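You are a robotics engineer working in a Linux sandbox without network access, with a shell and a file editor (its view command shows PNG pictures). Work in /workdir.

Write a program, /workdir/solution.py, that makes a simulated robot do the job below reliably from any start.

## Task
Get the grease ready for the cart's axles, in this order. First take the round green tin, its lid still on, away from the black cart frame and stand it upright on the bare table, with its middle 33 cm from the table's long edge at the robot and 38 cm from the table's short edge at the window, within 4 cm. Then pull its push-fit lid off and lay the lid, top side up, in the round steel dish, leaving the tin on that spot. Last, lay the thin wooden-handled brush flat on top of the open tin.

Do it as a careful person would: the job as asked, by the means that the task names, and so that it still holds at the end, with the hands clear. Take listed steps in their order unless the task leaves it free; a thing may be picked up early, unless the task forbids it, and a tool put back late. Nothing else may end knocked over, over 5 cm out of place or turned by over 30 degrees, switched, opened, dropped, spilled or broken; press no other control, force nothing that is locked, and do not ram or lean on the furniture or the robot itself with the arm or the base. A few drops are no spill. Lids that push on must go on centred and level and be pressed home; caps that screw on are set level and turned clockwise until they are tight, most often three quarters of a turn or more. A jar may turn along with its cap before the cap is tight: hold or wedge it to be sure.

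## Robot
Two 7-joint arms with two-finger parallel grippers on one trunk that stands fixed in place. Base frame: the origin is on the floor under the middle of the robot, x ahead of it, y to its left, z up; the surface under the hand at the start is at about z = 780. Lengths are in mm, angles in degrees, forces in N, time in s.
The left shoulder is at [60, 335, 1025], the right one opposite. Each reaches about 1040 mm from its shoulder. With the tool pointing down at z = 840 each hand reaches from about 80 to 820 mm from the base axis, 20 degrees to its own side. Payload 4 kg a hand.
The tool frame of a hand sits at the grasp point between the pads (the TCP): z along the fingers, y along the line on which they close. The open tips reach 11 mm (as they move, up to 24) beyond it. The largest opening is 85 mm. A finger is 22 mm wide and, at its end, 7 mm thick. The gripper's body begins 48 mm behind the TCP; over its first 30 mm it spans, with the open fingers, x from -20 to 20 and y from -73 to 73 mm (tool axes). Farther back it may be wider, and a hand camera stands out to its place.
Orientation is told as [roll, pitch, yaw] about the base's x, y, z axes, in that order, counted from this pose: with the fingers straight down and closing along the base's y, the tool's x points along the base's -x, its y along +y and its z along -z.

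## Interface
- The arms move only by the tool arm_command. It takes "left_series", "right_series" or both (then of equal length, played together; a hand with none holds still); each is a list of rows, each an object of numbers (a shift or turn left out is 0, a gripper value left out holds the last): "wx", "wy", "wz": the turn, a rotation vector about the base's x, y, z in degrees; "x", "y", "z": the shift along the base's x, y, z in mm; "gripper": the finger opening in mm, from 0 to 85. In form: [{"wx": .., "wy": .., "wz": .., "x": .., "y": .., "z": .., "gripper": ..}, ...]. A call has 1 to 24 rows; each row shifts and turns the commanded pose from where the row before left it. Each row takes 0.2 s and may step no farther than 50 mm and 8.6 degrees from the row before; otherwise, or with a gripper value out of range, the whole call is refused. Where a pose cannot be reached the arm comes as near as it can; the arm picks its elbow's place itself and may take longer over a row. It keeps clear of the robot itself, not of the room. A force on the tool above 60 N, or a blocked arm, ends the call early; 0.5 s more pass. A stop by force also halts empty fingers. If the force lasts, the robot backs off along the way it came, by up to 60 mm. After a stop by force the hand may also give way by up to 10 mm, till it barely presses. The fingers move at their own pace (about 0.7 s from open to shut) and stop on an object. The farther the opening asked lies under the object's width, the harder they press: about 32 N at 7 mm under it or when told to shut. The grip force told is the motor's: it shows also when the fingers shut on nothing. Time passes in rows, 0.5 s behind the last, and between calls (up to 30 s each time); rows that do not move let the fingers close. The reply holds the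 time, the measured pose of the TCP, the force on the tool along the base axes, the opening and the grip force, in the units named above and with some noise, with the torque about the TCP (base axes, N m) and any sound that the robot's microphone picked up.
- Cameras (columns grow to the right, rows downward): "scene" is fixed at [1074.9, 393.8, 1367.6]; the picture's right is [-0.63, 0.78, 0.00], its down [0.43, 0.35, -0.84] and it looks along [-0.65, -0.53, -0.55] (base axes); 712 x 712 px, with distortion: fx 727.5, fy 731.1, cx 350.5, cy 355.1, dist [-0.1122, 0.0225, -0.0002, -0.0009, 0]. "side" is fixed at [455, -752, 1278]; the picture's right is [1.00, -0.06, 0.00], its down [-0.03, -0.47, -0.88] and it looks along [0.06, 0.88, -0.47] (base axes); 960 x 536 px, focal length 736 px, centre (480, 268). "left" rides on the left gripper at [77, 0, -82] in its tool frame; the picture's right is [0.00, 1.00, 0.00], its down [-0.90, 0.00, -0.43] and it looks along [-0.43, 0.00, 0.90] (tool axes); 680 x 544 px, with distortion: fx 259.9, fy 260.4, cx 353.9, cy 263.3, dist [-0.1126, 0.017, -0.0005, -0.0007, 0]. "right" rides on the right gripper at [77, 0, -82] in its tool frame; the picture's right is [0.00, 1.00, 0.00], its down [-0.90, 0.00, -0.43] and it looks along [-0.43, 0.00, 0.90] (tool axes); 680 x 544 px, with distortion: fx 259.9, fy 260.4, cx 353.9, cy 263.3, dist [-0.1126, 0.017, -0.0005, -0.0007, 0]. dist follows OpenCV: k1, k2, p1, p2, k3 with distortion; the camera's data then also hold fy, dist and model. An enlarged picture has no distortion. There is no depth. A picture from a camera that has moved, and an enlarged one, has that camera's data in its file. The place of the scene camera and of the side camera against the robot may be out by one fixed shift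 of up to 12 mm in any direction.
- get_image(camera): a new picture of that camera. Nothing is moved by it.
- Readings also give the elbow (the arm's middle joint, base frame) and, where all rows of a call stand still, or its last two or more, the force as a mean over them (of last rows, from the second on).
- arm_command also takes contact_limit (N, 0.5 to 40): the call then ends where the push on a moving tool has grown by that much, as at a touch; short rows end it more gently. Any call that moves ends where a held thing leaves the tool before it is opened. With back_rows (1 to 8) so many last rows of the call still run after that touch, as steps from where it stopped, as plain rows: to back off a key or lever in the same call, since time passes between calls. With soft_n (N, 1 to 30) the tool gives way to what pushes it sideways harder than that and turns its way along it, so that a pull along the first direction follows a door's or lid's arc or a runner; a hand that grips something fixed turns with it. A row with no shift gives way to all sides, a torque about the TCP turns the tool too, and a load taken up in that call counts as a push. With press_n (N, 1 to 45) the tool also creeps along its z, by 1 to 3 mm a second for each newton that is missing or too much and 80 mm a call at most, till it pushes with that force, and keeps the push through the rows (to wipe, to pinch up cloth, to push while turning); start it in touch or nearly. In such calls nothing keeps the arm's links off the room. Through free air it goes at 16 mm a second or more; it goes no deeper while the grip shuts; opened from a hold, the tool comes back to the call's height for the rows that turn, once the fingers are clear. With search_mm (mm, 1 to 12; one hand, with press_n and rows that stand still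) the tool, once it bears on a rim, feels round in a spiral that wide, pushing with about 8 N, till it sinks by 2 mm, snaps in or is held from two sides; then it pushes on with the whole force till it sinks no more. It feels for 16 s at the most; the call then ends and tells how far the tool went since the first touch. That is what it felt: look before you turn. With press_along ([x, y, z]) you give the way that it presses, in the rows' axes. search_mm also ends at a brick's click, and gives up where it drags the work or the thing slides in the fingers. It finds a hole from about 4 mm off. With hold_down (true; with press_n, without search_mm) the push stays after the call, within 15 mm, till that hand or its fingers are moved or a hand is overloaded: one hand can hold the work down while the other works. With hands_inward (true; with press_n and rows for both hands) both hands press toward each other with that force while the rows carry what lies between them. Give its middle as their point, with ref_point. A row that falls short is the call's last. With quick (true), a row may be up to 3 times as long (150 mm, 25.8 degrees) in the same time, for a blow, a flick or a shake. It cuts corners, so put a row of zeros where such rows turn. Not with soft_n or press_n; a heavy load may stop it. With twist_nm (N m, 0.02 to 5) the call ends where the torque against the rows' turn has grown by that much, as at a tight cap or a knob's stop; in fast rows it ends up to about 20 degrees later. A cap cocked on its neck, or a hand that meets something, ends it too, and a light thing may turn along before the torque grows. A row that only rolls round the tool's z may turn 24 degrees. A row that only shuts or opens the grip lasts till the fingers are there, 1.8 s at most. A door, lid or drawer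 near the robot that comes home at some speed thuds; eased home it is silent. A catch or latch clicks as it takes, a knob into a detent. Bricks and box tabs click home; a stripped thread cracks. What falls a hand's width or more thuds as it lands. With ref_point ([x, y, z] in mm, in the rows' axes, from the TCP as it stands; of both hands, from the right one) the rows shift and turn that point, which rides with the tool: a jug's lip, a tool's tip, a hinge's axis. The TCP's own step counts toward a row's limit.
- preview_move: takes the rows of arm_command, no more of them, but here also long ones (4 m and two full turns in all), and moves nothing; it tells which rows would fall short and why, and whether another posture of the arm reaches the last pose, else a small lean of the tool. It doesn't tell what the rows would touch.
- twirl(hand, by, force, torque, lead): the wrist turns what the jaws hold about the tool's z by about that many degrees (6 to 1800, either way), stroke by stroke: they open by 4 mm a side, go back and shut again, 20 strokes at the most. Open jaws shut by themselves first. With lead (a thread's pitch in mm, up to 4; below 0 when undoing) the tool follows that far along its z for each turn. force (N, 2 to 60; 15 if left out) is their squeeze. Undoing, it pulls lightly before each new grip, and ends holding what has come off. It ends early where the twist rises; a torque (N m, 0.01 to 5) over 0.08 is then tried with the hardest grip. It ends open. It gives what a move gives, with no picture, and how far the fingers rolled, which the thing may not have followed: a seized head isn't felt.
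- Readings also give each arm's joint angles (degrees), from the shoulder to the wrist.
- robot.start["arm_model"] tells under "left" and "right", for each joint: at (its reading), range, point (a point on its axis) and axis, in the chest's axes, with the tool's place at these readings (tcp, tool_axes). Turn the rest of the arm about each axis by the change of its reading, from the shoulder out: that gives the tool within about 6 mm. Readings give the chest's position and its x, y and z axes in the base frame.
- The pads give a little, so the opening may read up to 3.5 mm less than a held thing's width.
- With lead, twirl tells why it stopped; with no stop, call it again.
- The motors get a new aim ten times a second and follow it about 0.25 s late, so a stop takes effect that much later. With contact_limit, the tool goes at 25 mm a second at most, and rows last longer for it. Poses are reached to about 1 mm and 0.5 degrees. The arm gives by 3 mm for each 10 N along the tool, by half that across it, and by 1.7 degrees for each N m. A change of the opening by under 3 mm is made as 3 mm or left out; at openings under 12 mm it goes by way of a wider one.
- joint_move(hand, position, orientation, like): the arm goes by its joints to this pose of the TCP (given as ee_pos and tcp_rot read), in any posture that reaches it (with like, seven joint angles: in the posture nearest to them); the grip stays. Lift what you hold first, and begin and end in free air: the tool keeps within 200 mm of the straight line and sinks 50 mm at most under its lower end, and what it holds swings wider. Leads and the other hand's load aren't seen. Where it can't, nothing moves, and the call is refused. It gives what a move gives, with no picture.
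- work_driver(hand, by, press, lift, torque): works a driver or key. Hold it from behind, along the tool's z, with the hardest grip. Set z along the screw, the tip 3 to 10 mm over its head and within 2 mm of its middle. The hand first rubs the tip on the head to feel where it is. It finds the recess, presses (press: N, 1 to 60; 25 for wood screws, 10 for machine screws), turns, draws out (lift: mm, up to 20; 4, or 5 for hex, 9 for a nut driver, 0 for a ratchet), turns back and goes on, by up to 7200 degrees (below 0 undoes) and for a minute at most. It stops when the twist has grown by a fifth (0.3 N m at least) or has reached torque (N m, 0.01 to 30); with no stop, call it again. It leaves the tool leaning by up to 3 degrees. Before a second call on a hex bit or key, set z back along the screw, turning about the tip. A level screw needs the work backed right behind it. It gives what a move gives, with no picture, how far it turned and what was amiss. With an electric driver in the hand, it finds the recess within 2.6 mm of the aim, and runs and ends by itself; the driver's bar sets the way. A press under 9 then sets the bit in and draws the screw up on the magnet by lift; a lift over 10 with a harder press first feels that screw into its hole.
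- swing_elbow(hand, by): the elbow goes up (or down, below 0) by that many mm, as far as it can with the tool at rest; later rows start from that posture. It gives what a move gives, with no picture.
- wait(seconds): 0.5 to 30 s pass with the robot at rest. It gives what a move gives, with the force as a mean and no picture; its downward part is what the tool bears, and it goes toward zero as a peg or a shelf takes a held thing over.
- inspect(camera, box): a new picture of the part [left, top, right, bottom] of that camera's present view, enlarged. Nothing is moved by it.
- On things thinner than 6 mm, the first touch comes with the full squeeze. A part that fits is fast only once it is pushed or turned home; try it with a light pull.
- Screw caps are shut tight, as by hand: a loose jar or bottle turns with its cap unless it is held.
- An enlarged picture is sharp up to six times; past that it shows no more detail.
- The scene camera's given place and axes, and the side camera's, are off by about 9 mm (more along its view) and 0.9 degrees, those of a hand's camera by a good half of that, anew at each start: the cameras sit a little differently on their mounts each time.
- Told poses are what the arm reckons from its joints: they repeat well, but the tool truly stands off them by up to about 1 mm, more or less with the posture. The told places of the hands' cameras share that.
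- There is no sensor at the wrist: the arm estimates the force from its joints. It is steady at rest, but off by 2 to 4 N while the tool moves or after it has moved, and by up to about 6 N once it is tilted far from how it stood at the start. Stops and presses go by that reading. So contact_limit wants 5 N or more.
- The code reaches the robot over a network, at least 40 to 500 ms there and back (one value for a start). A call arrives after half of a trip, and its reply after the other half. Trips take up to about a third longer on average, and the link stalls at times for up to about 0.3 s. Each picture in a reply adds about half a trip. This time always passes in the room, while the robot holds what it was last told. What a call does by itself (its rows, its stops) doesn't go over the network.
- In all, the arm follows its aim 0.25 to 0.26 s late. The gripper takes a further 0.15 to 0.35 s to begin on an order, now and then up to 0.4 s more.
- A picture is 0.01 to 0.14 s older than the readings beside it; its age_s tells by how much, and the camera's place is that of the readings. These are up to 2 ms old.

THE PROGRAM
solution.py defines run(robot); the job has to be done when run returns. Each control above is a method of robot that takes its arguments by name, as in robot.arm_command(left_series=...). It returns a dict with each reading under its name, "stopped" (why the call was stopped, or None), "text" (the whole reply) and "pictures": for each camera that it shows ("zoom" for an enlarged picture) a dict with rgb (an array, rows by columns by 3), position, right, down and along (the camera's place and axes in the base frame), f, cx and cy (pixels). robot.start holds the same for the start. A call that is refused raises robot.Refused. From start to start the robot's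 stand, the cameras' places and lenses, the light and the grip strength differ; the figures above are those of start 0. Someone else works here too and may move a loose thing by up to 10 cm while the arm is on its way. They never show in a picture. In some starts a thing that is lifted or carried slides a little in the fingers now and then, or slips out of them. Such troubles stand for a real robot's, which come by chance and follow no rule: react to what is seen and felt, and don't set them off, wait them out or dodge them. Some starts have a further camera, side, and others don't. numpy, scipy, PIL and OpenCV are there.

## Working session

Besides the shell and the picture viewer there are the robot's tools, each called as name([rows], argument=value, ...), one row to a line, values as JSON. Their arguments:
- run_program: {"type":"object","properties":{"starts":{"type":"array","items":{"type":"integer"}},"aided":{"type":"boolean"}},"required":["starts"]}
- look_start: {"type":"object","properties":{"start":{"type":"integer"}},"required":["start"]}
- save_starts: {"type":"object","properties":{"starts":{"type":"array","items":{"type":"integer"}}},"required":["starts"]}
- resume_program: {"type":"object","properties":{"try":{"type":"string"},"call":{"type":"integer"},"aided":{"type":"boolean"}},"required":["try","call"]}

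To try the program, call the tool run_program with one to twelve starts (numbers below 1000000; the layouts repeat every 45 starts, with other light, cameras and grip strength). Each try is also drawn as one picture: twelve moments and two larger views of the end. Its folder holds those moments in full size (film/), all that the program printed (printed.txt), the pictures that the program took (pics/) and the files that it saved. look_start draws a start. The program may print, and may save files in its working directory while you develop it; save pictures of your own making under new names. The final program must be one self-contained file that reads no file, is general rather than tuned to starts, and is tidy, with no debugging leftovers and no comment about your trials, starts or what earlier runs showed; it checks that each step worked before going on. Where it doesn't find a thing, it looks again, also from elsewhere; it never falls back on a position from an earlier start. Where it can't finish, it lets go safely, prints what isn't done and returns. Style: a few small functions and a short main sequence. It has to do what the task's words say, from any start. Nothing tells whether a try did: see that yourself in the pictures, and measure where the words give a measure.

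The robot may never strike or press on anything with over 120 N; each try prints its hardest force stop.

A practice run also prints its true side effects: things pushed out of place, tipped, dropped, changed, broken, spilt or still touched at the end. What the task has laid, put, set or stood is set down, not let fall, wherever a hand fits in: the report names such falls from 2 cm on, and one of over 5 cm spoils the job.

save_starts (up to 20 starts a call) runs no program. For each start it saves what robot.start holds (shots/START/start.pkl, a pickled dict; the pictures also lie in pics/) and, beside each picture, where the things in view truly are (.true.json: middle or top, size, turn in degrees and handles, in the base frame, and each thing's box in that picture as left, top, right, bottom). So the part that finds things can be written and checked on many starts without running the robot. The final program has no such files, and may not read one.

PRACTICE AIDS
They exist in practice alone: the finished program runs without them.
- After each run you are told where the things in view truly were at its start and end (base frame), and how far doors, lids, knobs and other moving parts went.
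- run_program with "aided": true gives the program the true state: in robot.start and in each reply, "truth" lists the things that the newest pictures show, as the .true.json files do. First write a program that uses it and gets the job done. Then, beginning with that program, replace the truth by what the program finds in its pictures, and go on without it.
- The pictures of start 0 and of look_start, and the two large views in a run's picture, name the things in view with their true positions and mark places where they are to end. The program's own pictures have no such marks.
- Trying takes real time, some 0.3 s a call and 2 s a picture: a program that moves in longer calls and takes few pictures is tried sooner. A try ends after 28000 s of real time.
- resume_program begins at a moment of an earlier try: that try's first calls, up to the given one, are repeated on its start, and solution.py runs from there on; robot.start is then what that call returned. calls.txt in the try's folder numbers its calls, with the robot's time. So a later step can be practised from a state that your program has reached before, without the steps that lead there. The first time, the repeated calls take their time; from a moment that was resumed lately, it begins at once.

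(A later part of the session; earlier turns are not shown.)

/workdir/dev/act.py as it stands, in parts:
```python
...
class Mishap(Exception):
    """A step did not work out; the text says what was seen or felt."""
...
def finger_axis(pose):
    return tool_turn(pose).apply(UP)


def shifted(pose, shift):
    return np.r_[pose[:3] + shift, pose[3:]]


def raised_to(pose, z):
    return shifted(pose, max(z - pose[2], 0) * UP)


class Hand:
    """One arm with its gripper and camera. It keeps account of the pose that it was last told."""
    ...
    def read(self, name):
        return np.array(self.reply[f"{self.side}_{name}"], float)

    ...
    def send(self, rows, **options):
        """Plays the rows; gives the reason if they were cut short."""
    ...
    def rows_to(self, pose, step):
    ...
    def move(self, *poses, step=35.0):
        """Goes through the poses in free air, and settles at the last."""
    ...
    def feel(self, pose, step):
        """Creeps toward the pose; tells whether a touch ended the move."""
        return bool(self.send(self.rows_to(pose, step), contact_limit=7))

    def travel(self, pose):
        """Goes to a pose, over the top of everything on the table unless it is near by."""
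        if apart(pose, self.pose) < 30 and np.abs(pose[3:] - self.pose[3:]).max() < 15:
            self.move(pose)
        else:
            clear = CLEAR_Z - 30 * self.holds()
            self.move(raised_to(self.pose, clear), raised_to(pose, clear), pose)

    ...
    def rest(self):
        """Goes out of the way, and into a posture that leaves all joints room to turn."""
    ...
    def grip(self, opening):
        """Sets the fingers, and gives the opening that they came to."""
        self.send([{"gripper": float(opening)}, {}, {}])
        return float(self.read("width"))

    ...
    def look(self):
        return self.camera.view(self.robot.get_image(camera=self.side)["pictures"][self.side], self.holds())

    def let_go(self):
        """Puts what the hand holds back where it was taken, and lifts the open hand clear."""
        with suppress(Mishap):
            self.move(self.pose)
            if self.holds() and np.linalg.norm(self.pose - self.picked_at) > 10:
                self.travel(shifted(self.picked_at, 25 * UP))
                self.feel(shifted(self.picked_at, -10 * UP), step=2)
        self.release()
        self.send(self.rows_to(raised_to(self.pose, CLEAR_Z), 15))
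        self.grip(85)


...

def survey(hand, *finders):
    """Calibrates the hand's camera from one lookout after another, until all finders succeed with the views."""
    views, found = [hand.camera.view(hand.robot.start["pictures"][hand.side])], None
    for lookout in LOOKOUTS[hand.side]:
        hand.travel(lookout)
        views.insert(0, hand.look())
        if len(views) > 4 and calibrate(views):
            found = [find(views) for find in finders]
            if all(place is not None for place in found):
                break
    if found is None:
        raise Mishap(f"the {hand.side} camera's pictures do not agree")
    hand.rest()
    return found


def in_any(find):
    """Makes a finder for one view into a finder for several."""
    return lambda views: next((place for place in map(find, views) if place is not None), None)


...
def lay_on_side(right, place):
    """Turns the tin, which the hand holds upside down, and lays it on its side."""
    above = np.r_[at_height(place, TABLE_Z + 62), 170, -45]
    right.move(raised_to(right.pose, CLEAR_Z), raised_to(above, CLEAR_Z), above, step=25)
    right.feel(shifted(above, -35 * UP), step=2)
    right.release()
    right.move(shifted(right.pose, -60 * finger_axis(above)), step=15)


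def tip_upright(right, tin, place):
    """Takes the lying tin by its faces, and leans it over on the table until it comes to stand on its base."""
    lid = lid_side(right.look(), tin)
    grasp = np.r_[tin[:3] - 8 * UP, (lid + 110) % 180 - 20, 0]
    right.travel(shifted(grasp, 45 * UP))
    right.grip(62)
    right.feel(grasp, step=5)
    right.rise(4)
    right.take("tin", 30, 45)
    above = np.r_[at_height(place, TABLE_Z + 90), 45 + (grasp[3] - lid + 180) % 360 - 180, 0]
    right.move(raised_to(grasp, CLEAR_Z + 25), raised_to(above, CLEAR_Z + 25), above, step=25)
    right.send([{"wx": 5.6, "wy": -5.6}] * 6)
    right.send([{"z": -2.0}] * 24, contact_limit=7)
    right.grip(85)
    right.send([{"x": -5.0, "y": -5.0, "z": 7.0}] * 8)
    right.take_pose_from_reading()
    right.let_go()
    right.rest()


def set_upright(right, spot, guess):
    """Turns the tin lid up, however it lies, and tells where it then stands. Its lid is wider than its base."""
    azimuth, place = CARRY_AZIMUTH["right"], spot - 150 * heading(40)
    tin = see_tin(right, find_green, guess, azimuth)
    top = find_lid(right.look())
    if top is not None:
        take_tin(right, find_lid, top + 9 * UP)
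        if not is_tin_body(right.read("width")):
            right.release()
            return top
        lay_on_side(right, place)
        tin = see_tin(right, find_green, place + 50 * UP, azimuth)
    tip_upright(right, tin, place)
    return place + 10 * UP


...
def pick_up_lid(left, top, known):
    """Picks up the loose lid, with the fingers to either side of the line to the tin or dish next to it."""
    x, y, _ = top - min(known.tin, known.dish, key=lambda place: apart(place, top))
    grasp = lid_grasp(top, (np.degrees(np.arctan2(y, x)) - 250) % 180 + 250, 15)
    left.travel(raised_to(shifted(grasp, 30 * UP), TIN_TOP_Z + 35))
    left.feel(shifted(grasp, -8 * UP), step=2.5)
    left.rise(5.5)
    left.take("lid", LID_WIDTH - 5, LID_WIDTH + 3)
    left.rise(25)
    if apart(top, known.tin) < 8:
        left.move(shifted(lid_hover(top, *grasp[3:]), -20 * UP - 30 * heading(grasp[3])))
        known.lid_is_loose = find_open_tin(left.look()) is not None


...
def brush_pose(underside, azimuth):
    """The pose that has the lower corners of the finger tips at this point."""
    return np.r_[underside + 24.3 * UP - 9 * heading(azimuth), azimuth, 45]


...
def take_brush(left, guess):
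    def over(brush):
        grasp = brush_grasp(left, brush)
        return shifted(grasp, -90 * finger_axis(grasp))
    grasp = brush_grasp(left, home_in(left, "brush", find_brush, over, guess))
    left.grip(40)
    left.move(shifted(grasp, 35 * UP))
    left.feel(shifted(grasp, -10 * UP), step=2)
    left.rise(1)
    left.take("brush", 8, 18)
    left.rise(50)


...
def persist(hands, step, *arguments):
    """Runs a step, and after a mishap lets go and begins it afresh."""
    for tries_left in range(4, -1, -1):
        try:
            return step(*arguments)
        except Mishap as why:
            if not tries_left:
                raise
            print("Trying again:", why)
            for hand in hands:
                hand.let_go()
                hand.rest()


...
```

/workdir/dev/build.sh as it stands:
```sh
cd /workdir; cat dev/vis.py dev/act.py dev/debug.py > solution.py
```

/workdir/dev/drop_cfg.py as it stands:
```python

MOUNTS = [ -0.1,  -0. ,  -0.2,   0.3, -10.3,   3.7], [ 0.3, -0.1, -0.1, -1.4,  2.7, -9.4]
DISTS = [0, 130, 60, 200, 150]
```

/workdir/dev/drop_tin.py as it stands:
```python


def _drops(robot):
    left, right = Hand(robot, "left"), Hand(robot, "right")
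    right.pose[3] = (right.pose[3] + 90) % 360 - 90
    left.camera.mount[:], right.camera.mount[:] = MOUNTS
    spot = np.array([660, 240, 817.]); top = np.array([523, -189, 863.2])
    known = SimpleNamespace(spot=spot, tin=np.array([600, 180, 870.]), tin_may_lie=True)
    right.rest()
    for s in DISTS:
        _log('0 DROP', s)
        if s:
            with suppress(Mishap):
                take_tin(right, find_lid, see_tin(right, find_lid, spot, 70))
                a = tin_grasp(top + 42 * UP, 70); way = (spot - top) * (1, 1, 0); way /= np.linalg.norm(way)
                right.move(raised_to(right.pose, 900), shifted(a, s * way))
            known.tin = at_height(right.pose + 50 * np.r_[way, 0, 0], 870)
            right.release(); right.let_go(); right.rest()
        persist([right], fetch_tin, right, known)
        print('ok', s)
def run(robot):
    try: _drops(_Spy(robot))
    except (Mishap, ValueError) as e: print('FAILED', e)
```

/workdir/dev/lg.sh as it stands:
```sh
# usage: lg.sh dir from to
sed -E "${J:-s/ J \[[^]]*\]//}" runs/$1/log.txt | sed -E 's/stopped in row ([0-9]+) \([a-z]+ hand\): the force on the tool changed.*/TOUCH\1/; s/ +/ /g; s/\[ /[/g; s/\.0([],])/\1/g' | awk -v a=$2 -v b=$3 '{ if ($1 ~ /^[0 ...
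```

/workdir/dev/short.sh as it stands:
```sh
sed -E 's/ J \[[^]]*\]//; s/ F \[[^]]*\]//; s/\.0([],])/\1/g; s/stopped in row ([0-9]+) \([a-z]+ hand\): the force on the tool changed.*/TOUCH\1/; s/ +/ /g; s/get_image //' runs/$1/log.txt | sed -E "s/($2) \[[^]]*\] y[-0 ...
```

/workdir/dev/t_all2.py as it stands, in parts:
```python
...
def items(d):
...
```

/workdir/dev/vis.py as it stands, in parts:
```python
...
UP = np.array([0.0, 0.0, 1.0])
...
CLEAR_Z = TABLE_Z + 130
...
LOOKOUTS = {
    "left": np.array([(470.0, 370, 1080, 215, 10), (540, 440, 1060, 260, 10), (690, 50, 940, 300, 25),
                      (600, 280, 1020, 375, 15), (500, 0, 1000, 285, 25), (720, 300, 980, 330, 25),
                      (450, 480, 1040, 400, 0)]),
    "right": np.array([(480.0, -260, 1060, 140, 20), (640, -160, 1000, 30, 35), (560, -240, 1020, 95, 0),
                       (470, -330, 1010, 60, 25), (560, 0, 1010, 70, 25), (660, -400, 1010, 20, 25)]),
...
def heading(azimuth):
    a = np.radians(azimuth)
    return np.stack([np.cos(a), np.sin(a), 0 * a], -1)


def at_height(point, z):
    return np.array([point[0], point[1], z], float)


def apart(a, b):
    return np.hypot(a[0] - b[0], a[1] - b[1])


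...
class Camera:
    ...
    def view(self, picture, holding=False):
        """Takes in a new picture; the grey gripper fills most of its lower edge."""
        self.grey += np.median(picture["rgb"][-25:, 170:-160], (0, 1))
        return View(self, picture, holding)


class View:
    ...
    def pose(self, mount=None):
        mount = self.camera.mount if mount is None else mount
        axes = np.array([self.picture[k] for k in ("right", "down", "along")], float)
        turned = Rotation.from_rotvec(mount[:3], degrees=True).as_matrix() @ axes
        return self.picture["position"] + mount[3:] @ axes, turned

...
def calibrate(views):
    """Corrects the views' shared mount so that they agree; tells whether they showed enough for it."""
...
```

```bash
cd /workdir && J='s/ F \[[^]]*\]//' sh dev/lg.sh 023_start27 9 17 200 | grep -v get_image; python -c "
import cv2,glob
print(sorted(glob.glob('runs/023_start27/film/*')))"; grep -n "^1[123] " -A1 runs/023_start27/log.txt | cut -c150-400 | head
```

```text
9 t146 R 9 feel [601.6 185.6 810.5] [0.3 34.9 -109.3] J [23 59 -25 71 1 23 37] w 85.2 0.1
10 t147 R 3 [601.5 185.5 810.5] [0.2 34.9 -109.3] J [23 59 -25 71 1 23 37] w 70.0 40.8
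11 t151 R 24 [577.9 168.5 909.5] [0.5 3.6 -70.2] J [41 73 -18 4 15 100 65] w 70.0 40.5
12 t152 R 3 [577.8 167.4 863.3] [0.5 3.6 -70.2] J [39 70 -19 20 15 88 63] w 70.0 40.6
13 t158 R 24 feel [556.3 151.3 826.1] [-0.4 -29.7 -29. ] J [54 63 -6 49 37 70 79] w 69.2 40.9
14 t159 R 11 feel [554. 150.4 825.6] [0.1 -33.1 -25.3] J [56 61 -4 55 41 65 77] w 69.2 40.6 TOUCH4
15 t161 R 3 [554. 151. 825.7] [0.4 -32.9 -25.4] J [56 61 -4 55 41 65 77] w 85.2 0.1
16 t163 R 6 [511.8 159.1 867.7] [0.4 -32.9 -25.4] J [59 56 -5 58 40 69 76] w 85.2 0.0
17 t167 R 20 [546.1 143.8 907.3] [0.5 35.2 -109.9] J [22 42 -22 86 -9 23 41] w 85.2 0.0
['runs/023_start27/film/00_121s.png', 'runs/023_start27/film/01_139s.png', 'runs/023_start27/film/02_167s.png', 'runs/023_start27/film/03_188s.png', 'runs/023_start27/film/04_221s.png', 'runs/023_start27/film/05_248s.png', 'runs/023_start27/film/06_292s.png', 'runs/023_start27/film/07_327s.png', 'runs/023_start27/film/08_388s.png', 'runs/023_start27/film/09_431s.png', 'runs/023_start27/film/10_505s.png', 'runs/023_start27/film/11_554s.png']



he force on the tool changed by as much as was asked; the 
```

```bash
cd /workdir && python - <<'EOF'
s=open('dev/act.py').read()
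s=s.replace('''    right.move(raised_to(right.pose, CLEAR_Z), raised_to(above, CLEAR_Z), above, step=25)
    right.feel(shifted(above, -35 * UP), step=2)
''','''    nearer = at_height(place - 100 * heading(40), CLEAR_Z)
    right.move(raised_to(right.pose, CLEAR_Z), np.r_[nearer, right.pose[3:]], np.r_[nearer, above[3:]], above)
    if not right.feel(shifted(above, -35 * UP), step=2):
        raise Mishap("the tin did not meet the table")
''')
s=s.replace("raised_to(above, CLEAR_Z + 25), above, step=25)","raised_to(above, CLEAR_Z), above, step=25)")
s=s.replace("spot - 150 * heading(40)","spot - 160 * heading(40)")
open('dev/act.py','w').write(s)
EOF
sed -i 's/DISTS = .*/DISTS = [0]/' dev/drop_cfg.py
cat dev/vis.py dev/act.py dev/debug.py dev/drop_cfg.py dev/drop_tin.py > solution.py
```

```text
(no output)
```

resume_program(try="020_start27", call=63, aided=true)

```text
start 27: the program ran to its end; ended at 300 s after 89 calls; force stops 0; side effects: none; picture: runs/024_start27/film.png
truly, at the start (base frame, mm): grease tin middle [523.0, -189.0, 844.0], turned 90.0 degrees; assembly table right end top [660.0, 240.0, 780.0], turned 90.0 degrees; grease brush middle [770.0, -19.0, 792.0], turned 90.0 degrees; grease tin lid middle [523.0, -189.0, 859.0], turned 90.0 degrees; lock nut middle [562.0, -118.0, 849.0], turned 90.0 degrees; steel parts dish middle [440.0, -30.0, 809.0], turned 90.0 degrees; wheel fitting sheet middle [465.0, 235.0, 780.0], its own corners [[583.0, 101.0, 780.0], [563.0, 384.0, 780.0], [347.0, 369.0, 780.0], [367.0, 86.0, 780.0]], 100% lying open; lock nut middle [383.0, -442.0, 849.0], turned 90.0 degrees; instruction leaflet middle [616.0, -368.0, 797.0], its own corners [[681.0, -534.0, 790.0], [757.0, -261.0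, 788.0], [551.0, -202.0, 806.0], [475.0, -476.0, 801.0]], 100% lying open; rear axle assembly middle [668.0, -371.0, 798.0], turned 80.0 degrees
truly, at the end (base frame, mm): grease tin middle [660.0, 240.0, 798.0], turned 144.0 degrees; assembly table right end top [660.0, 240.0, 780.0], turned 90.0 degrees; grease brush middle [770.0, -19.0, 792.0], turned 90.0 degrees; grease tin lid middle [660.0, 240.0, 813.0], turned 144.0 degrees; wheel fitting sheet middle [465.0, 234.0, 780.0], its own corners [[584.0, 100.0, 780.0], [562.0, 384.0, 780.0], [347.0, 367.0, 780.0], [368.0, 84.0, 780.0]], 100% lying open; rubber mallet middle [950.0, 345.0, 809.0], turned -177.0 degrees; left rear strut middle [874.0, 219.0, 785.0], turned 123.0 degrees; tow handle middle [812.0, 500.0, 793.0], turned 90.0 degrees; right rear strut middle [894.0, 134.0, 785.0], turned -122.0 degrees; steel parts dish middle [440.0, -30.0, 809.0], turned 90.0 degrees; lock nut middle [563.0, -118.0, 849.0], turned 90.0 degrees
Trying again: the right arm stopped in row 7 (right hand): the held thing left the tool; the commanded pose is now the measured one
Trying again: the right arm stopped in row 6 (right hand): the held thing left the tool; the commanded pose is now the measured one
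ok 0
```

```bash
cd /workdir && sh dev/short.sh 024_start27 'brush|dish' | awk '!/None/' | awk '{ if ($2=="right") {k=$4 $5 $6; if (k!=p) print; p=k} else if ($1 !~ /^find_/) print }' | sed -E 's/ right tin//; s/\[ /[/g' | cut -c1-88
```

```text
0 DROP 0
4 [601, 186, 799] y-39 t180 tin lid [601, 186, 785] y-39 t180 
9 t146 R 9 feel [601.8 186. 810.4] [0.3 34.9 -109.3] w 85.2 0.1
13 t159 R 18 feel [537.9 137.5 821.9] [-0.6 -45.2 -9.5] w 70.0 40.8 TOUCH15
17 [544, 135, 816] y78 t86 tin lid [558, 132, 817] y78 t86 
23 t176 R 10 feel [543.2 137.5 850.3] [0. 0. -104.2] w 62.4 0.0
28 t194 R 24 feel [537.8 138.2 842.6] [47.7 0.2 -44.9] w 37.6 40.8 TOUCH18
37 [552, 144, 798] y158 t0 tin lid [552, 144, 813] y158 t0 
41 t218 R 9 feel [552.7 143.4 810.8] [-0.3 34.8 -110. ] w 85.2 0.1
43 t222 R 10 [629.8 212.7 847.9] [-0.6 34.5 -110.1] w 54.4 0.0 stopped in row 7 (right h
50 [589, 185, 798] y148 t0 tin lid [589, 185, 813] y148 t0 
55 t244 R 9 feel [588.4 185.4 819.5] [0. 35. -109.9] w 85.2 0.0
59 [589, 186, 798] y148 t0 tin lid [589, 186, 813] y148 t0 
61 t253 R 10 feel [588.5 187.3 810.5] [0. 35. -110.] w 84.8 0.1
63 t256 R 8 [641.3 226.7 848. ] [0. 35. -109.9] w 54.0 0.2 stopped in row 6 (right hand)
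70 [587, 195, 798] y144 t0 tin lid [587, 195, 813] y144 t0 
77 t280 R 9 feel [587.2 195.4 819.8] [-0.1 35. -110.1] w 84.8 0.1
83 t289 R 10 feel [586.6 195.2 810.7] [-0.1 35. -110.1] w 85.2 0.0
86 t296 R 16 feel [660.1 240. 811. ] [0. 35. -110.1] w 73.2 41.0 TOUCH14
89 [660, 240, 798] y144 t0 tin lid [660, 240, 813] y144 t0 
```

```bash
cd /workdir && export OMP_NUM_THREADS=1 OPENBLAS_NUM_THREADS=1 && cat dev/vis.py dev/act.py > /tmp/sol.py && python - <<'EOF'
import sys; sys.path.insert(0,'/tmp')
from sol import *
class H:
    reaches=Hand.reaches
    def __init__(s,side): s.side=side
for name,b in dict(c=(770,-69),ym=(770,-119),yp=(770,-19),xp=(820,-69),xm=(720,-69)).items():
    for side,az0 in (('left',270),('right',90)):
        row=[]
        for a in range(0,360,30):
            p=np.r_[b,792]+100*heading(a)
            sk=[k for k in (0,10,-10,20,-20,30,-30,45,-45) if H(side).reaches(brush_pose(p-7*UP,az0+k))]
            row.append('%4d'%sk[0] if sk else '   x')
        print('%-3s%-6s'%(name,side),''.join(row))
EOF
grep -ho "brush \[[^]]*\] y[-0-9]*" runs/01[01347]*/log.txt | sort | uniq -c | awk '$4!="-69.0," && $4!="-119.0," && $4!="-19.0," && $5=="792.0]"' | head
```

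```text
c  left     45  30  20   0   0   0   0   0   0  20  30  45
c  right   -30 -30 -20 -10   0   0   0   0   0   0 -20 -20
ym left     45  30  20  10   0   0   0   0  10  20  45   x
ym right   -30 -30 -20   0   0   0   0   0   0   0 -20 -30
yp left     30  30  20   0   0   0   0   0   0  10  20  30
yp right   -30 -30 -20 -10   0   0   0   0   0   0 -20 -30
xp left      x  45  30  20   0   0   0   0  20  30   x   x
xp right   -45 -45 -30 -20 -10   0   0   0   0 -20 -30 -45
xm left     20  10   0   0   0   0   0   0   0   0  20  20
xm right   -20 -10 -10   0   0   0   0   0   0   0   0 -10
     64 brush [720.0, -70.0, 792.0] y90
     18 brush [770.0, -20.0, 792.0] y90
     38 brush [770.0, -70.0, 792.0] y90
```

```bash
cd /workdir && python - <<'EOF'
s=open('dev/act.py').read()
def rep(a,b):
    global s
    assert a in s, a
    s=s.replace(a,b)
rep('''        self.send(self.rows_to(raised_to(self.pose, CLEAR_Z), 15))
''','''        withdrawn = shifted(self.pose, -45 * finger_axis(self.pose))
        self.send(self.rows_to(withdrawn, 12) + self.rows_to(raised_to(withdrawn, CLEAR_Z), 15))
''')
rep("and lifts the open hand clear.","and draws the open hand clear.")
rep("range(4, -1, -1)","range(6, -1, -1)")
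rep(s[s.index('def survey'):s.index('def in_any')],'''def survey(hand, *finders):
    """Calibrates the hand's camera from one lookout after another, until all finders succeed with the views."""
    views = [hand.camera.view(hand.robot.start["pictures"][hand.side])]
    for lookout in LOOKOUTS[hand.side]:
        hand.travel(lookout)
        views.insert(0, hand.look())
        if len(views) > 4:
            calibrated, found = calibrate(views), [find(views) for find in finders]
            if calibrated and all(place is not None for place in found):
                break
    hand.rest()
    return found


''')
rep("    x, y, _ = top - min(known.tin, known.dish, key=lambda place: apart(place, top))\n",
    "    x, y, _ = top - min((p for p in (known.tin, known.dish) if p is not None), key=lambda p: apart(p, top))\n")
rep("    left.grip(40)\n","    left.grip(46)\n")
open('dev/act.py','w').write(s)
EOF
cat > dev/final.sh <<'EOF'
cd /workdir
python - <<'PY'
import re
s = open('dev/vis.py').read() + open('dev/act.py').read()
s = '\n'.join(l for l in s.split('\n') if 'DBG' not in l)
s = re.sub(r'\n{4,}', '\n\n\n', s).rstrip() + '\n'
open('solution.py', 'w').write(s)
import ast, collections
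names = collections.Counter(re.findall(r'[A-Za-z_]\w*', s))
t = ast.parse(s)
defined = [n.name for n in ast.walk(t) if isinstance(n, (ast.FunctionDef, ast.ClassDef))] + re.findall(r'\b[A-Z][A-Z_]{2,}\b', s)
print('unused', sorted({n for n in defined if names[n] < 2}), 'long', [i + 1 for i, l in enumerate(s.split('\n')) if len(l) > 120], 'lines', s.count('\n'))
PY
EOF
sh dev/final.sh; cp solution.py dev/final_v1.py
```

```text
unused ['BORDER_CONSTANT', 'BORDER_REPLICATE', 'INTER_LINEAR', 'MORPH_CLOSE', 'TM_CCOEFF_NORMED', 'run'] long [] lines 868
```

run_program(starts=[101,102,103,104,105])

```text
start 101: the program ran to its end; ended at 165 s after 82 calls; force stops 0; side effects: none; picture: runs/025_start101/film.png
truly, at the start (base frame, mm): grease tin middle [472.0, -240.0, 844.0], turned 90.0 degrees; assembly table right end top [610.0, 190.0, 780.0], turned 90.0 degrees; grease brush middle [720.0, -70.0, 792.0], turned 90.0 degrees; grease tin lid middle [472.0, -240.0, 859.0], turned 90.0 degrees; lock nut middle [512.0, -168.0, 849.0], turned 90.0 degrees; steel parts dish middle [390.0, -80.0, 809.0], turned 90.0 degrees; wheel fitting sheet middle [415.0, 185.0, 780.0], its own corners [[533.0, 51.0, 780.0], [513.0, 334.0, 780.0], [297.0, 319.0, 780.0], [317.0, 36.0, 780.0]], 100% lying open; lock nut middle [333.0, -492.0, 849.0], turned 90.0 degrees; instruction leaflet middle [566.0, -418.0, 797.0], its own corners [[630.0, -584.0, 790.0], [707.0, -311.0, 788.0], [501.0, -253.0, 806.0], [424.0, -526.0, 801.0]], 100% lying open
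truly, at the end (base frame, mm): grease tin middle [617.0, 186.0, 798.0], turned 88.0 degrees; assembly table right end top [610.0, 190.0, 780.0], turned 90.0 degrees; grease brush middle [616.0, 188.0, 819.0], turned 110.0 degrees; instruction leaflet middle [566.0, -418.0, 797.0], its own corners [[630.0, -584.0, 790.0], [707.0, -311.0, 788.0], [501.0, -253.0, 806.0], [424.0, -526.0, 801.0]], 100% lying open; lock nut middle [512.0, -168.0, 849.0], turned 90.0 degrees; rear axle assembly middle [618.0, -422.0, 798.0], turned 80.0 degrees; tow handle middle [763.0, 450.0, 793.0], turned 90.0 degrees; rubber mallet middle [900.0, 295.0, 809.0], turned -177.0 degrees; lock nut middle [333.0, -492.0, 849.0], turned 90.0 degrees; cart chassis middle [723.0, -499.0, 857.0], turned 90.0 degrees; wheel fitting sheet middle [415.0, 185.0, 780.0], its own corners [[533.0, 51.0, 780.0], [513.0, 334.0, 780.0], [297.0, 319.0, 780.0], [317.0, 36.0, 780.0]], 100% lying open; grease tin lid middle [387.0, -83.0, 807.0], turned 87.0 degrees; steel parts dish middle [390.0, -80.0, 809.0], turned 90.0 degrees; left rear strut middle [824.0, 169.0, 785.0], turned 123.0 degrees; flattened carton middle [668.0, -615.0, 784.0], turned 90.0 degrees; right rear strut middle [845.0, 83.0, 785.0], turned -122.0 degrees
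truly, parts that move: tie bar turns from 0 (shut) to 30 (open) degrees: 0 at the start, 0 to 0 on the way, 0 at the end

start 102: the program ran to its end; ended at 163 s after 79 calls; force stops 0; side effects: none; picture: runs/025_start102/film.png
truly, at the start (base frame, mm): grease tin middle [522.0, -190.0, 844.0], turned 90.0 degrees; assembly table right end top [660.0, 240.0, 780.0], turned 90.0 degrees; grease brush middle [770.0, -20.0, 792.0], turned 90.0 degrees; grease tin lid middle [522.0, -190.0, 859.0], turned 90.0 degrees; lock nut middle [562.0, -118.0, 849.0], turned 90.0 degrees; wheel fitting sheet middle [465.0, 235.0, 780.0], its own corners [[583.0, 101.0, 780.0], [563.0, 384.0, 780.0], [347.0, 369.0, 780.0], [367.0, 86.0, 780.0]], 100% lying open; steel parts dish middle [440.0, -30.0, 809.0], turned 90.0 degrees; lock nut middle [383.0, -442.0, 849.0], turned 90.0 degrees; instruction leaflet middle [616.0, -368.0, 797.0], its own corners [[680.0, -534.0, 790.0], [757.0, -261.0, 788.0], [551.0, -203.0, 806.0], [474.0, -476.0, 801.0]], 100% lying open; tow handle middle [813.0, 500.0, 793.0], turned 90.0 degrees; rear axle assembly middle [668.0, -372.0, 798.0], turned 80.0 degrees
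truly, at the end (base frame, mm): grease tin middle [661.0, 239.0, 798.0], turned 88.0 degrees; assembly table right end top [660.0, 240.0, 780.0], turned 90.0 degrees; grease brush middle [660.0, 240.0, 819.0], turned 111.0 degrees; instruction leaflet middle [616.0, -368.0, 797.0], its own corners [[680.0, -534.0, 790.0], [757.0, -261.0, 788.0], [551.0, -203.0, 806.0], [474.0, -476.0, 801.0]], 100% lying open; rear axle assembly middle [668.0, -372.0, 798.0], turned 80.0 degrees; lock nut middle [383.0, -442.0, 849.0], turned 90.0 degrees; lock nut middle [562.0, -118.0, 849.0], turned 90.0 degrees; tow handle middle [813.0, 500.0, 793.0], turned 90.0 degrees; wheel fitting sheet middle [465.0, 235.0, 780.0], its own corners [[583.0, 101.0, 780.0], [563.0, 384.0, 780.0], [347.0, 369.0, 780.0], [367.0, 86.0, 780.0]], 100% lying open; cart chassis middle [773.0, -449.0, 857.0], turned 90.0 degrees; rubber mallet middle [950.0, 345.0, 809.0], turned -177.0 degrees; flattened carton middle [718.0, -565.0, 784.0], turned 90.0 degrees; grease tin lid middle [440.0, -30.0, 807.0], turned 86.0 degrees; steel parts dish middle [440.0, -30.0, 809.0], turned 90.0 degrees; left rear strut middle [874.0, 219.0, 785.0], turned 123.0 degrees; right rear strut middle [895.0, 133.0, 785.0], turned -122.0 degrees

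start 103: the program ran to its end; ended at 163 s after 79 calls; force stops 0; side effects: none; picture: runs/025_start103/film.png
truly, at the start (base frame, mm): grease tin middle [573.0, -239.0, 844.0], turned 90.0 degrees; assembly table right end top [710.0, 190.0, 780.0], turned 90.0 degrees; grease brush middle [820.0, -69.0, 792.0], turned 90.0 degrees; grease tin lid middle [573.0, -239.0, 859.0], turned 90.0 degrees; wheel fitting sheet middle [515.0, 185.0, 780.0], its own corners [[633.0, 51.0, 780.0], [613.0, 334.0, 780.0], [397.0, 319.0, 780.0], [417.0, 36.0, 780.0]], 100% lying open; lock nut middle [613.0, -168.0, 849.0], turned 90.0 degrees; steel parts dish middle [490.0, -80.0, 809.0], turned 90.0 degrees; lock nut middle [433.0, -492.0, 849.0], turned 90.0 degrees
truly, at the end (base frame, mm): grease tin middle [713.0, 190.0, 798.0], turned 88.0 degrees; assembly table right end top [710.0, 190.0, 780.0], turned 90.0 degrees; grease brush middle [713.0, 189.0, 819.0], turned 111.0 degrees; lock nut middle [613.0, -168.0, 849.0], turned 90.0 degrees; instruction leaflet middle [666.0, -418.0, 797.0], its own corners [[731.0, -584.0, 790.0], [807.0, -311.0, 788.0], [601.0, -252.0, 806.0], [525.0, -526.0, 801.0]], 100% lying open; lock nut middle [433.0, -492.0, 849.0], turned 90.0 degrees; rear axle assembly middle [718.0, -421.0, 798.0], turned 80.0 degrees; tow handle middle [862.0, 450.0, 793.0], turned 90.0 degrees; wheel fitting sheet middle [515.0, 185.0, 780.0], its own corners [[633.0, 51.0, 780.0], [613.0, 334.0, 780.0], [397.0, 319.0, 780.0], [417.0, 36.0, 780.0]], 100% lying open; grease tin lid middle [490.0, -81.0, 807.0], turned 86.0 degrees; steel parts dish middle [490.0, -80.0, 809.0], turned 90.0 degrees; rubber mallet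 middle [1000.0, 295.0, 809.0], turned -177.0 degrees; cart chassis middle [823.0, -499.0, 857.0], turned 90.0 degrees; flattened carton middle [768.0, -615.0, 784.0], turned 90.0 degrees; left rear strut middle [924.0, 169.0, 785.0], turned 123.0 degrees

start 104: the program ran to its end; ended at 157 s after 79 calls; force stops 0; side effects: none; picture: runs/025_start104/film.png
truly, at the start (base frame, mm): grease tin middle [522.0, -240.0, 844.0], turned 90.0 degrees; assembly table right end top [660.0, 190.0, 780.0], turned 90.0 degrees; grease brush middle [770.0, -70.0, 792.0], turned 90.0 degrees; grease tin lid middle [522.0, -240.0, 859.0], turned 90.0 degrees; lock nut middle [562.0, -168.0, 849.0], turned 90.0 degrees; wheel fitting sheet middle [465.0, 185.0, 780.0], its own corners [[583.0, 51.0, 780.0], [563.0, 334.0, 780.0], [347.0, 319.0, 780.0], [367.0, 36.0, 780.0]], 100% lying open; steel parts dish middle [440.0, -80.0, 809.0], turned 90.0 degrees; lock nut middle [383.0, -492.0, 849.0], turned 90.0 degrees; instruction leaflet middle [616.0, -418.0, 797.0], its own corners [[680.0, -584.0, 790.0], [757.0, -311.0, 788.0], [551.0, -253.0, 806.0], [474.0, -526.0, 801.0]], 100% lying open
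truly, at the end (base frame, mm): grease tin middle [664.0, 189.0, 798.0], turned 90.0 degrees; assembly table right end top [660.0, 190.0, 780.0], turned 90.0 degrees; grease brush middle [664.0, 189.0, 819.0], turned 110.0 degrees; lock nut middle [562.0, -168.0, 849.0], turned 90.0 degrees; instruction leaflet middle [616.0, -418.0, 797.0], its own corners [[680.0, -584.0, 790.0], [757.0, -311.0, 788.0], [551.0, -253.0, 806.0], [474.0, -526.0, 801.0]], 100% lying open; rear axle assembly middle [668.0, -422.0, 798.0], turned 80.0 degrees; tow handle middle [813.0, 450.0, 793.0], turned 90.0 degrees; wheel fitting sheet middle [465.0, 185.0, 780.0], its own corners [[583.0, 51.0, 780.0], [563.0, 334.0, 780.0], [347.0, 319.0, 780.0], [367.0, 36.0, 780.0]], 100% lying open; grease tin lid middle [439.0, -86.0, 807.0], turned 87.0 degrees; steel parts dish middle [440.0, -80.0, 809.0], turned 90.0 degrees; rubber mallet middle [950.0, 295.0, 809.0], turned -177.0 degrees; cart chassis middle [773.0, -499.0, 857.0], turned 90.0 degrees; flattened carton middle [718.0, -615.0, 784.0], turned 90.0 degrees; left rear strut middle [874.0, 169.0, 785.0], turned 123.0 degrees

start 105: the program ran to its end; ended at 169 s after 79 calls; force stops 0; side effects: none; picture: runs/025_start105/film.png
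truly, at the start (base frame, mm): grease tin middle [523.0, -289.0, 844.0], turned 90.0 degrees; assembly table right end top [660.0, 140.0, 780.0], turned 90.0 degrees; grease brush middle [770.0, -119.0, 792.0], turned 90.0 degrees; grease tin lid middle [523.0, -289.0, 859.0], turned 90.0 degrees; lock nut middle [563.0, -218.0, 849.0], turned 90.0 degrees; steel parts dish middle [440.0, -130.0, 809.0], turned 90.0 degrees; wheel fitting sheet middle [465.0, 135.0, 780.0], its own corners [[583.0, 1.0, 780.0], [563.0, 284.0, 780.0], [347.0, 269.0, 780.0], [367.0, -14.0, 780.0]], 100% lying open; lock nut middle [383.0, -542.0, 849.0], turned 90.0 degrees; instruction leaflet middle [616.0, -468.0, 797.0], its own corners [[681.0, -634.0, 790.0], [757.0, -361.0, 788.0], [551.0, -302.0, 806.0], [475.0, -576.0, 801.0]], 100% lying open
truly, at the end (base frame, mm): grease tin middle [658.0, 145.0, 798.0], turned 89.0 degrees; assembly table right end top [660.0, 140.0, 780.0], turned 90.0 degrees; grease brush middle [657.0, 145.0, 819.0], turned 110.0 degrees; lock nut middle [563.0, -218.0, 849.0], turned 90.0 degrees; tow handle middle [812.0, 400.0, 793.0], turned 90.0 degrees; instruction leaflet middle [616.0, -468.0, 797.0], its own corners [[681.0, -634.0, 790.0], [757.0, -361.0, 788.0], [551.0, -302.0, 806.0], [475.0, -576.0, 801.0]], 100% lying open; rear axle assembly middle [668.0, -471.0, 798.0], turned 80.0 degrees; grease tin lid middle [439.0, -134.0, 807.0], turned 85.0 degrees; steel parts dish middle [440.0, -130.0, 809.0], turned 90.0 degrees; lock nut middle [383.0, -542.0, 849.0], turned 90.0 degrees; wheel fitting sheet middle [465.0, 135.0, 780.0], its own corners [[583.0, 1.0, 780.0], [563.0, 284.0, 780.0], [347.0, 269.0, 780.0], [367.0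, -14.0, 780.0]], 100% lying open; rubber mallet middle [950.0, 245.0, 809.0], turned -177.0 degrees; cart chassis middle [773.0, -549.0, 857.0], turned 90.0 degrees; flattened carton middle [718.0, -665.0, 784.0], turned 90.0 degrees; left rear strut middle [874.0, 119.0, 785.0], turned 123.0 degrees
```

```bash
cd /workdir && python -c "
import cv2,glob,numpy as np
ims=[]
for d in sorted(glob.glob('runs/025_*'))[:3]:
    f=sorted(glob.glob(d+'/film/*.png'))[-1]; im=cv2.imread(f); h,w=im.shape[:2]
    ims.append(cv2.resize(im[int(.25*h):int(.9*h),int(.2*w):int(.85*w)],(400,400),interpolation=cv2.INTER_AREA))
cv2.imwrite('/tmp/c.png',np.hstack(ims))"
```

```text
(no output)
```

View /tmp/c.png

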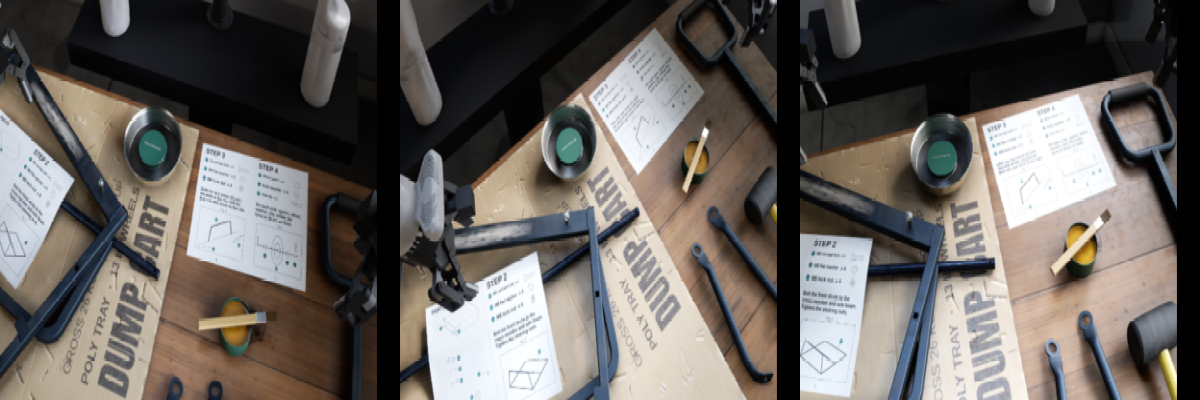

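run_program(starts=[1106,1207,1308,1409,1510])

```text
start 1106: the program ran to its end; ended at 159 s after 78 calls; force stops 0; side effects: none; picture: runs/026_start1106/film.png
truly, at the start (base frame, mm): grease tin middle [473.0, -240.0, 844.0], turned 90.0 degrees; assembly table right end top [610.0, 190.0, 780.0], turned 90.0 degrees; grease brush middle [720.0, -69.0, 792.0], turned 90.0 degrees; wheel fitting sheet middle [415.0, 185.0, 780.0], its own corners [[533.0, 51.0, 780.0], [513.0, 334.0, 780.0], [297.0, 319.0, 780.0], [317.0, 36.0, 780.0]], 100% lying open; grease tin lid middle [473.0, -240.0, 859.0], turned 90.0 degrees; lock nut middle [513.0, -168.0, 849.0], turned 90.0 degrees; steel parts dish middle [390.0, -80.0, 809.0], turned 90.0 degrees; lock nut middle [333.0, -492.0, 849.0], turned 90.0 degrees; instruction leaflet middle [566.0, -418.0, 797.0], its own corners [[631.0, -584.0, 790.0], [707.0, -311.0, 788.0], [501.0, -253.0, 806.0], [425.0, -526.0, 801.0]], 100% lying open; rear axle assembly middle [618.0, -421.0, 798.0], turned 80.0 degrees; tow handle middle [762.0, 450.0, 793.0], turned 90.0 degrees
truly, at the end (base frame, mm): grease tin middle [611.0, 191.0, 798.0], turned 89.0 degrees; assembly table right end top [610.0, 190.0, 780.0], turned 90.0 degrees; grease brush middle [611.0, 190.0, 819.0], turned 109.0 degrees; instruction leaflet middle [566.0, -418.0, 797.0], its own corners [[631.0, -584.0, 790.0], [707.0, -311.0, 788.0], [501.0, -253.0, 806.0], [425.0, -526.0, 801.0]], 100% lying open; lock nut middle [513.0, -168.0, 849.0], turned 90.0 degrees; rear axle assembly middle [618.0, -421.0, 798.0], turned 80.0 degrees; tow handle middle [762.0, 450.0, 793.0], turned 90.0 degrees; rubber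 mallet middle [900.0, 295.0, 809.0], turned -177.0 degrees; lock nut middle [333.0, -492.0, 849.0], turned 90.0 degrees; cart chassis middle [723.0, -499.0, 857.0], turned 90.0 degrees; wheel fitting sheet middle [415.0, 185.0, 780.0], its own corners [[533.0, 51.0, 780.0], [513.0, 334.0, 780.0], [297.0, 319.0, 780.0], [317.0, 36.0, 780.0]], 100% lying open; grease tin lid middle [392.0, -82.0, 807.0], turned 85.0 degrees; steel parts dish middle [390.0, -80.0, 809.0], turned 90.0 degrees; left rear strut middle [824.0, 169.0, 785.0], turned 123.0 degrees; flattened carton middle [668.0, -615.0, 784.0], turned 90.0 degrees; lock nut middle [904.0, -597.0, 911.0], turned 90.0 degrees
truly, parts that move: tie bar turns from 0 (shut) to 30 (open) degrees: 0 at the start, 0 to 0 on the way, 0 at the end

start 1207: the program ran to its end; ended at 180 s after 79 calls; force stops 0; side effects: none; picture: runs/026_start1207/film.png
truly, at the start (base frame, mm): grease tin middle [522.0, -240.0, 844.0], turned 90.0 degrees; assembly table right end top [660.0, 190.0, 780.0], turned 90.0 degrees; grease brush middle [770.0, -70.0, 792.0], turned 90.0 degrees; grease tin lid middle [522.0, -240.0, 859.0], turned 90.0 degrees; lock nut middle [562.0, -168.0, 849.0], turned 90.0 degrees; wheel fitting sheet middle [465.0, 185.0, 780.0], its own corners [[583.0, 51.0, 780.0], [563.0, 334.0, 780.0], [347.0, 319.0, 780.0], [367.0, 36.0, 780.0]], 100% lying open; steel parts dish middle [440.0, -80.0, 809.0], turned 90.0 degrees; lock nut middle [383.0, -492.0, 849.0], turned 90.0 degrees; instruction leaflet middle [616.0, -418.0, 797.0], its own corners [[680.0, -584.0, 790.0], [757.0, -311.0, 788.0], [551.0, -253.0, 806.0], [474.0, -526.0, 801.0]], 100% lying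 open
truly, at the end (base frame, mm): grease tin middle [660.0, 192.0, 798.0], turned 90.0 degrees; assembly table right end top [660.0, 190.0, 780.0], turned 90.0 degrees; grease brush middle [661.0, 191.0, 819.0], turned 111.0 degrees; lock nut middle [562.0, -168.0, 849.0], turned 90.0 degrees; instruction leaflet middle [616.0, -418.0, 797.0], its own corners [[680.0, -584.0, 790.0], [757.0, -311.0, 788.0], [551.0, -253.0, 806.0], [474.0, -526.0, 801.0]], 100% lying open; rear axle assembly middle [668.0, -422.0, 798.0], turned 80.0 degrees; tow handle middle [813.0, 450.0, 793.0], turned 90.0 degrees; lock nut middle [383.0, -492.0, 849.0], turned 90.0 degrees; wheel fitting sheet middle [465.0, 185.0, 780.0], its own corners [[583.0, 51.0, 780.0], [563.0, 334.0, 780.0], [347.0, 319.0, 780.0], [367.0, 36.0, 780.0]], 100% lying open; grease tin lid middle [440.0, -83.0, 807.0], turned 88.0 degrees; steel parts dish middle [440.0, -80.0, 809.0], turned 90.0 degrees; rubber mallet middle [950.0, 295.0, 809.0], turned -177.0 degrees; cart chassis middle [773.0, -499.0, 857.0], turned 90.0 degrees; flattened carton middle [718.0, -615.0, 784.0], turned 90.0 degrees; left rear strut middle [874.0, 169.0, 785.0], turned 123.0 degrees

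start 1308: the program ran to its end; ended at 161 s after 79 calls; force stops 0; side effects: none; picture: runs/026_start1308/film.png
truly, at the start (base frame, mm): grease tin middle [573.0, -239.0, 844.0], turned 90.0 degrees; assembly table right end top [710.0, 190.0, 780.0], turned 90.0 degrees; grease brush middle [820.0, -69.0, 792.0], turned 90.0 degrees; grease tin lid middle [573.0, -239.0, 859.0], turned 90.0 degrees; lock nut middle [613.0, -168.0, 849.0], turned 90.0 degrees; steel parts dish middle [490.0, -80.0, 809.0], turned 90.0 degrees; wheel fitting sheet middle [515.0, 185.0, 780.0], its own corners [[633.0, 51.0, 780.0], [613.0, 334.0, 780.0], [397.0, 319.0, 780.0], [417.0, 36.0, 780.0]], 100% lying open; lock nut middle [433.0, -492.0, 849.0], turned 90.0 degrees
truly, at the end (base frame, mm): grease tin middle [710.0, 190.0, 798.0], turned 89.0 degrees; assembly table right end top [710.0, 190.0, 780.0], turned 90.0 degrees; grease brush middle [711.0, 190.0, 819.0], turned 111.0 degrees; lock nut middle [613.0, -168.0, 849.0], turned 90.0 degrees; instruction leaflet middle [666.0, -418.0, 797.0], its own corners [[731.0, -584.0, 790.0], [807.0, -311.0, 788.0], [601.0, -252.0, 806.0], [525.0, -526.0, 801.0]], 100% lying open; lock nut middle [433.0, -492.0, 849.0], turned 90.0 degrees; rear axle assembly middle [718.0, -421.0, 798.0], turned 80.0 degrees; tow handle middle [862.0, 450.0, 793.0], turned 90.0 degrees; wheel fitting sheet middle [515.0, 185.0, 780.0], its own corners [[633.0, 51.0, 780.0], [613.0, 334.0, 780.0], [397.0, 319.0, 780.0], [417.0, 36.0, 780.0]], 100% lying open; grease tin lid middle [491.0, -81.0, 807.0], turned 86.0 degrees; steel parts dish middle [490.0, -80.0, 809.0], turned 90.0 degrees; rubber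 mallet middle [1000.0, 295.0, 809.0], turned -177.0 degrees; cart chassis middle [823.0, -499.0, 857.0], turned 90.0 degrees; flattened carton middle [768.0, -615.0, 784.0], turned 90.0 degrees; left rear strut middle [924.0, 169.0, 785.0], turned 123.0 degrees

start 1409: the program ran to its end; ended at 185 s after 81 calls; force stops 0; side effects: none; picture: runs/026_start1409/film.png
truly, at the start (base frame, mm): grease tin middle [523.0, -239.0, 844.0], turned 90.0 degrees; assembly table right end top [660.0, 190.0, 780.0], turned 90.0 degrees; grease brush middle [770.0, -69.0, 792.0], turned 90.0 degrees; grease tin lid middle [523.0, -239.0, 859.0], turned 90.0 degrees; lock nut middle [563.0, -168.0, 849.0], turned 90.0 degrees; lock nut middle [383.0, -492.0, 849.0], turned 90.0 degrees; steel parts dish middle [440.0, -80.0, 809.0], turned 90.0 degrees; instruction leaflet middle [616.0, -418.0, 797.0], its own corners [[681.0, -584.0, 790.0], [757.0, -311.0, 788.0], [551.0, -252.0, 806.0], [475.0, -526.0, 801.0]], 100% lying open; wheel fitting sheet middle [465.0, 185.0, 780.0], its own corners [[583.0, 51.0, 780.0], [563.0, 334.0, 780.0], [347.0, 319.0, 780.0], [367.0, 36.0, 780.0]], 100% lying open; rear axle assembly middle [668.0, -421.0, 798.0], turned 80.0 degrees
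truly, at the end (base frame, mm): grease tin middle [665.0, 190.0, 798.0], turned 89.0 degrees; assembly table right end top [660.0, 190.0, 780.0], turned 90.0 degrees; grease brush middle [664.0, 191.0, 819.0], turned 111.0 degrees; lock nut middle [563.0, -168.0, 849.0], turned 90.0 degrees; instruction leaflet middle [616.0, -418.0, 797.0], its own corners [[681.0, -584.0, 790.0], [757.0, -311.0, 788.0], [551.0, -252.0, 806.0], [475.0, -526.0, 801.0]], 100% lying open; rear axle assembly middle [668.0, -421.0, 798.0], turned 80.0 degrees; tow handle middle [812.0, 450.0, 793.0], turned 90.0 degrees; wheel fitting sheet middle [465.0, 185.0, 780.0], its own corners [[583.0, 51.0, 780.0], [563.0, 334.0, 780.0], [347.0, 319.0, 780.0], [367.0, 36.0, 780.0]], 100% lying open; grease tin lid middle [439.0, -83.0, 807.0], turned 88.0 degrees; steel parts dish middle [440.0, -80.0, 809.0], turned 90.0 degrees; rubber mallet middle [950.0, 295.0, 809.0], turned -177.0 degrees; cart chassis middle [773.0, -499.0, 857.0], turned 90.0 degrees; flattened carton middle [718.0, -615.0, 784.0], turned 90.0 degrees; left rear strut middle [874.0, 169.0, 785.0], turned 123.0 degrees

start 1510: the program ran to its end; ended at 204 s after 134 calls; force stops 0; side effects: none; picture: runs/026_start1510/film.png
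truly, at the start (base frame, mm): grease tin middle [523.0, -289.0, 844.0], turned 90.0 degrees; assembly table right end top [660.0, 140.0, 780.0], turned 90.0 degrees; grease brush middle [770.0, -119.0, 792.0], turned 90.0 degrees; grease tin lid middle [523.0, -289.0, 859.0], turned 90.0 degrees; lock nut middle [563.0, -218.0, 849.0], turned 90.0 degrees; wheel fitting sheet middle [465.0, 135.0, 780.0], its own corners [[583.0, 1.0, 780.0], [563.0, 284.0, 780.0], [347.0, 269.0, 780.0], [367.0, -14.0, 780.0]], 100% lying open; steel parts dish middle [440.0, -130.0, 809.0], turned 90.0 degrees; lock nut middle [383.0, -542.0, 849.0], turned 90.0 degrees; instruction leaflet middle [616.0, -468.0, 797.0], its own corners [[681.0, -634.0, 790.0], [757.0, -361.0, 788.0], [551.0, -302.0, 806.0], [475.0, -576.0, 801.0]], 100% lying open; rear axle assembly middle [668.0, -471.0, 798.0], turned 80.0 degrees; tow handle middle [812.0, 400.0, 793.0], turned 90.0 degrees
truly, at the end (base frame, mm): grease tin middle [521.0, -286.0, 844.0], turned 83.0 degrees; assembly table right end top [660.0, 140.0, 780.0], turned 90.0 degrees; grease brush middle [770.0, -119.0, 792.0], turned 90.0 degrees; grease tin lid middle [521.0, -286.0, 859.0], turned 83.0 degrees; lock nut middle [563.0, -218.0, 849.0], turned 90.0 degrees; tow handle middle [812.0, 400.0, 793.0], turned 90.0 degrees; instruction leaflet middle [616.0, -468.0, 797.0], its own corners [[681.0, -634.0, 790.0], [757.0, -361.0, 788.0], [551.0, -302.0, 806.0], [475.0, -576.0, 801.0]], 100% lying open; rear axle assembly middle [668.0, -471.0, 798.0], turned 80.0 degrees; steel parts dish middle [440.0, -130.0, 809.0], turned 90.0 degrees; lock nut middle [383.0, -542.0, 849.0], turned 90.0 degrees; wheel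 fitting sheet middle [465.0, 135.0, 780.0], its own corners [[583.0, 1.0, 780.0], [563.0, 284.0, 780.0], [347.0, 269.0, 780.0], [367.0, -14.0, 780.0]], 100% lying open; rubber mallet middle [950.0, 245.0, 809.0], turned -177.0 degrees; cart chassis middle [773.0, -549.0, 857.0], turned 90.0 degrees; flattened carton middle [718.0, -665.0, 784.0], turned 90.0 degrees; left rear strut middle [874.0, 119.0, 785.0], turned 123.0 degrees
Trying again: the right arm stopped in row 5 (right hand): the held thing left the tool; the commanded pose is now the measured one
Trying again: the tin was not caught: the fingers stopped at 18 mm
Trying again: the tin was not caught: the fingers stopped at 18 mm
Trying again: the tin was not caught: the fingers stopped at 18 mm
Trying again: the tin was not caught: the fingers stopped at 18 mm
Trying again: the tin was not caught: the fingers stopped at 18 mm
Not done: stand the tin on its spot; lay the lid in the dish; lay the brush on the tin (the tin was not caught: the fingers stopped at 18 mm)
```

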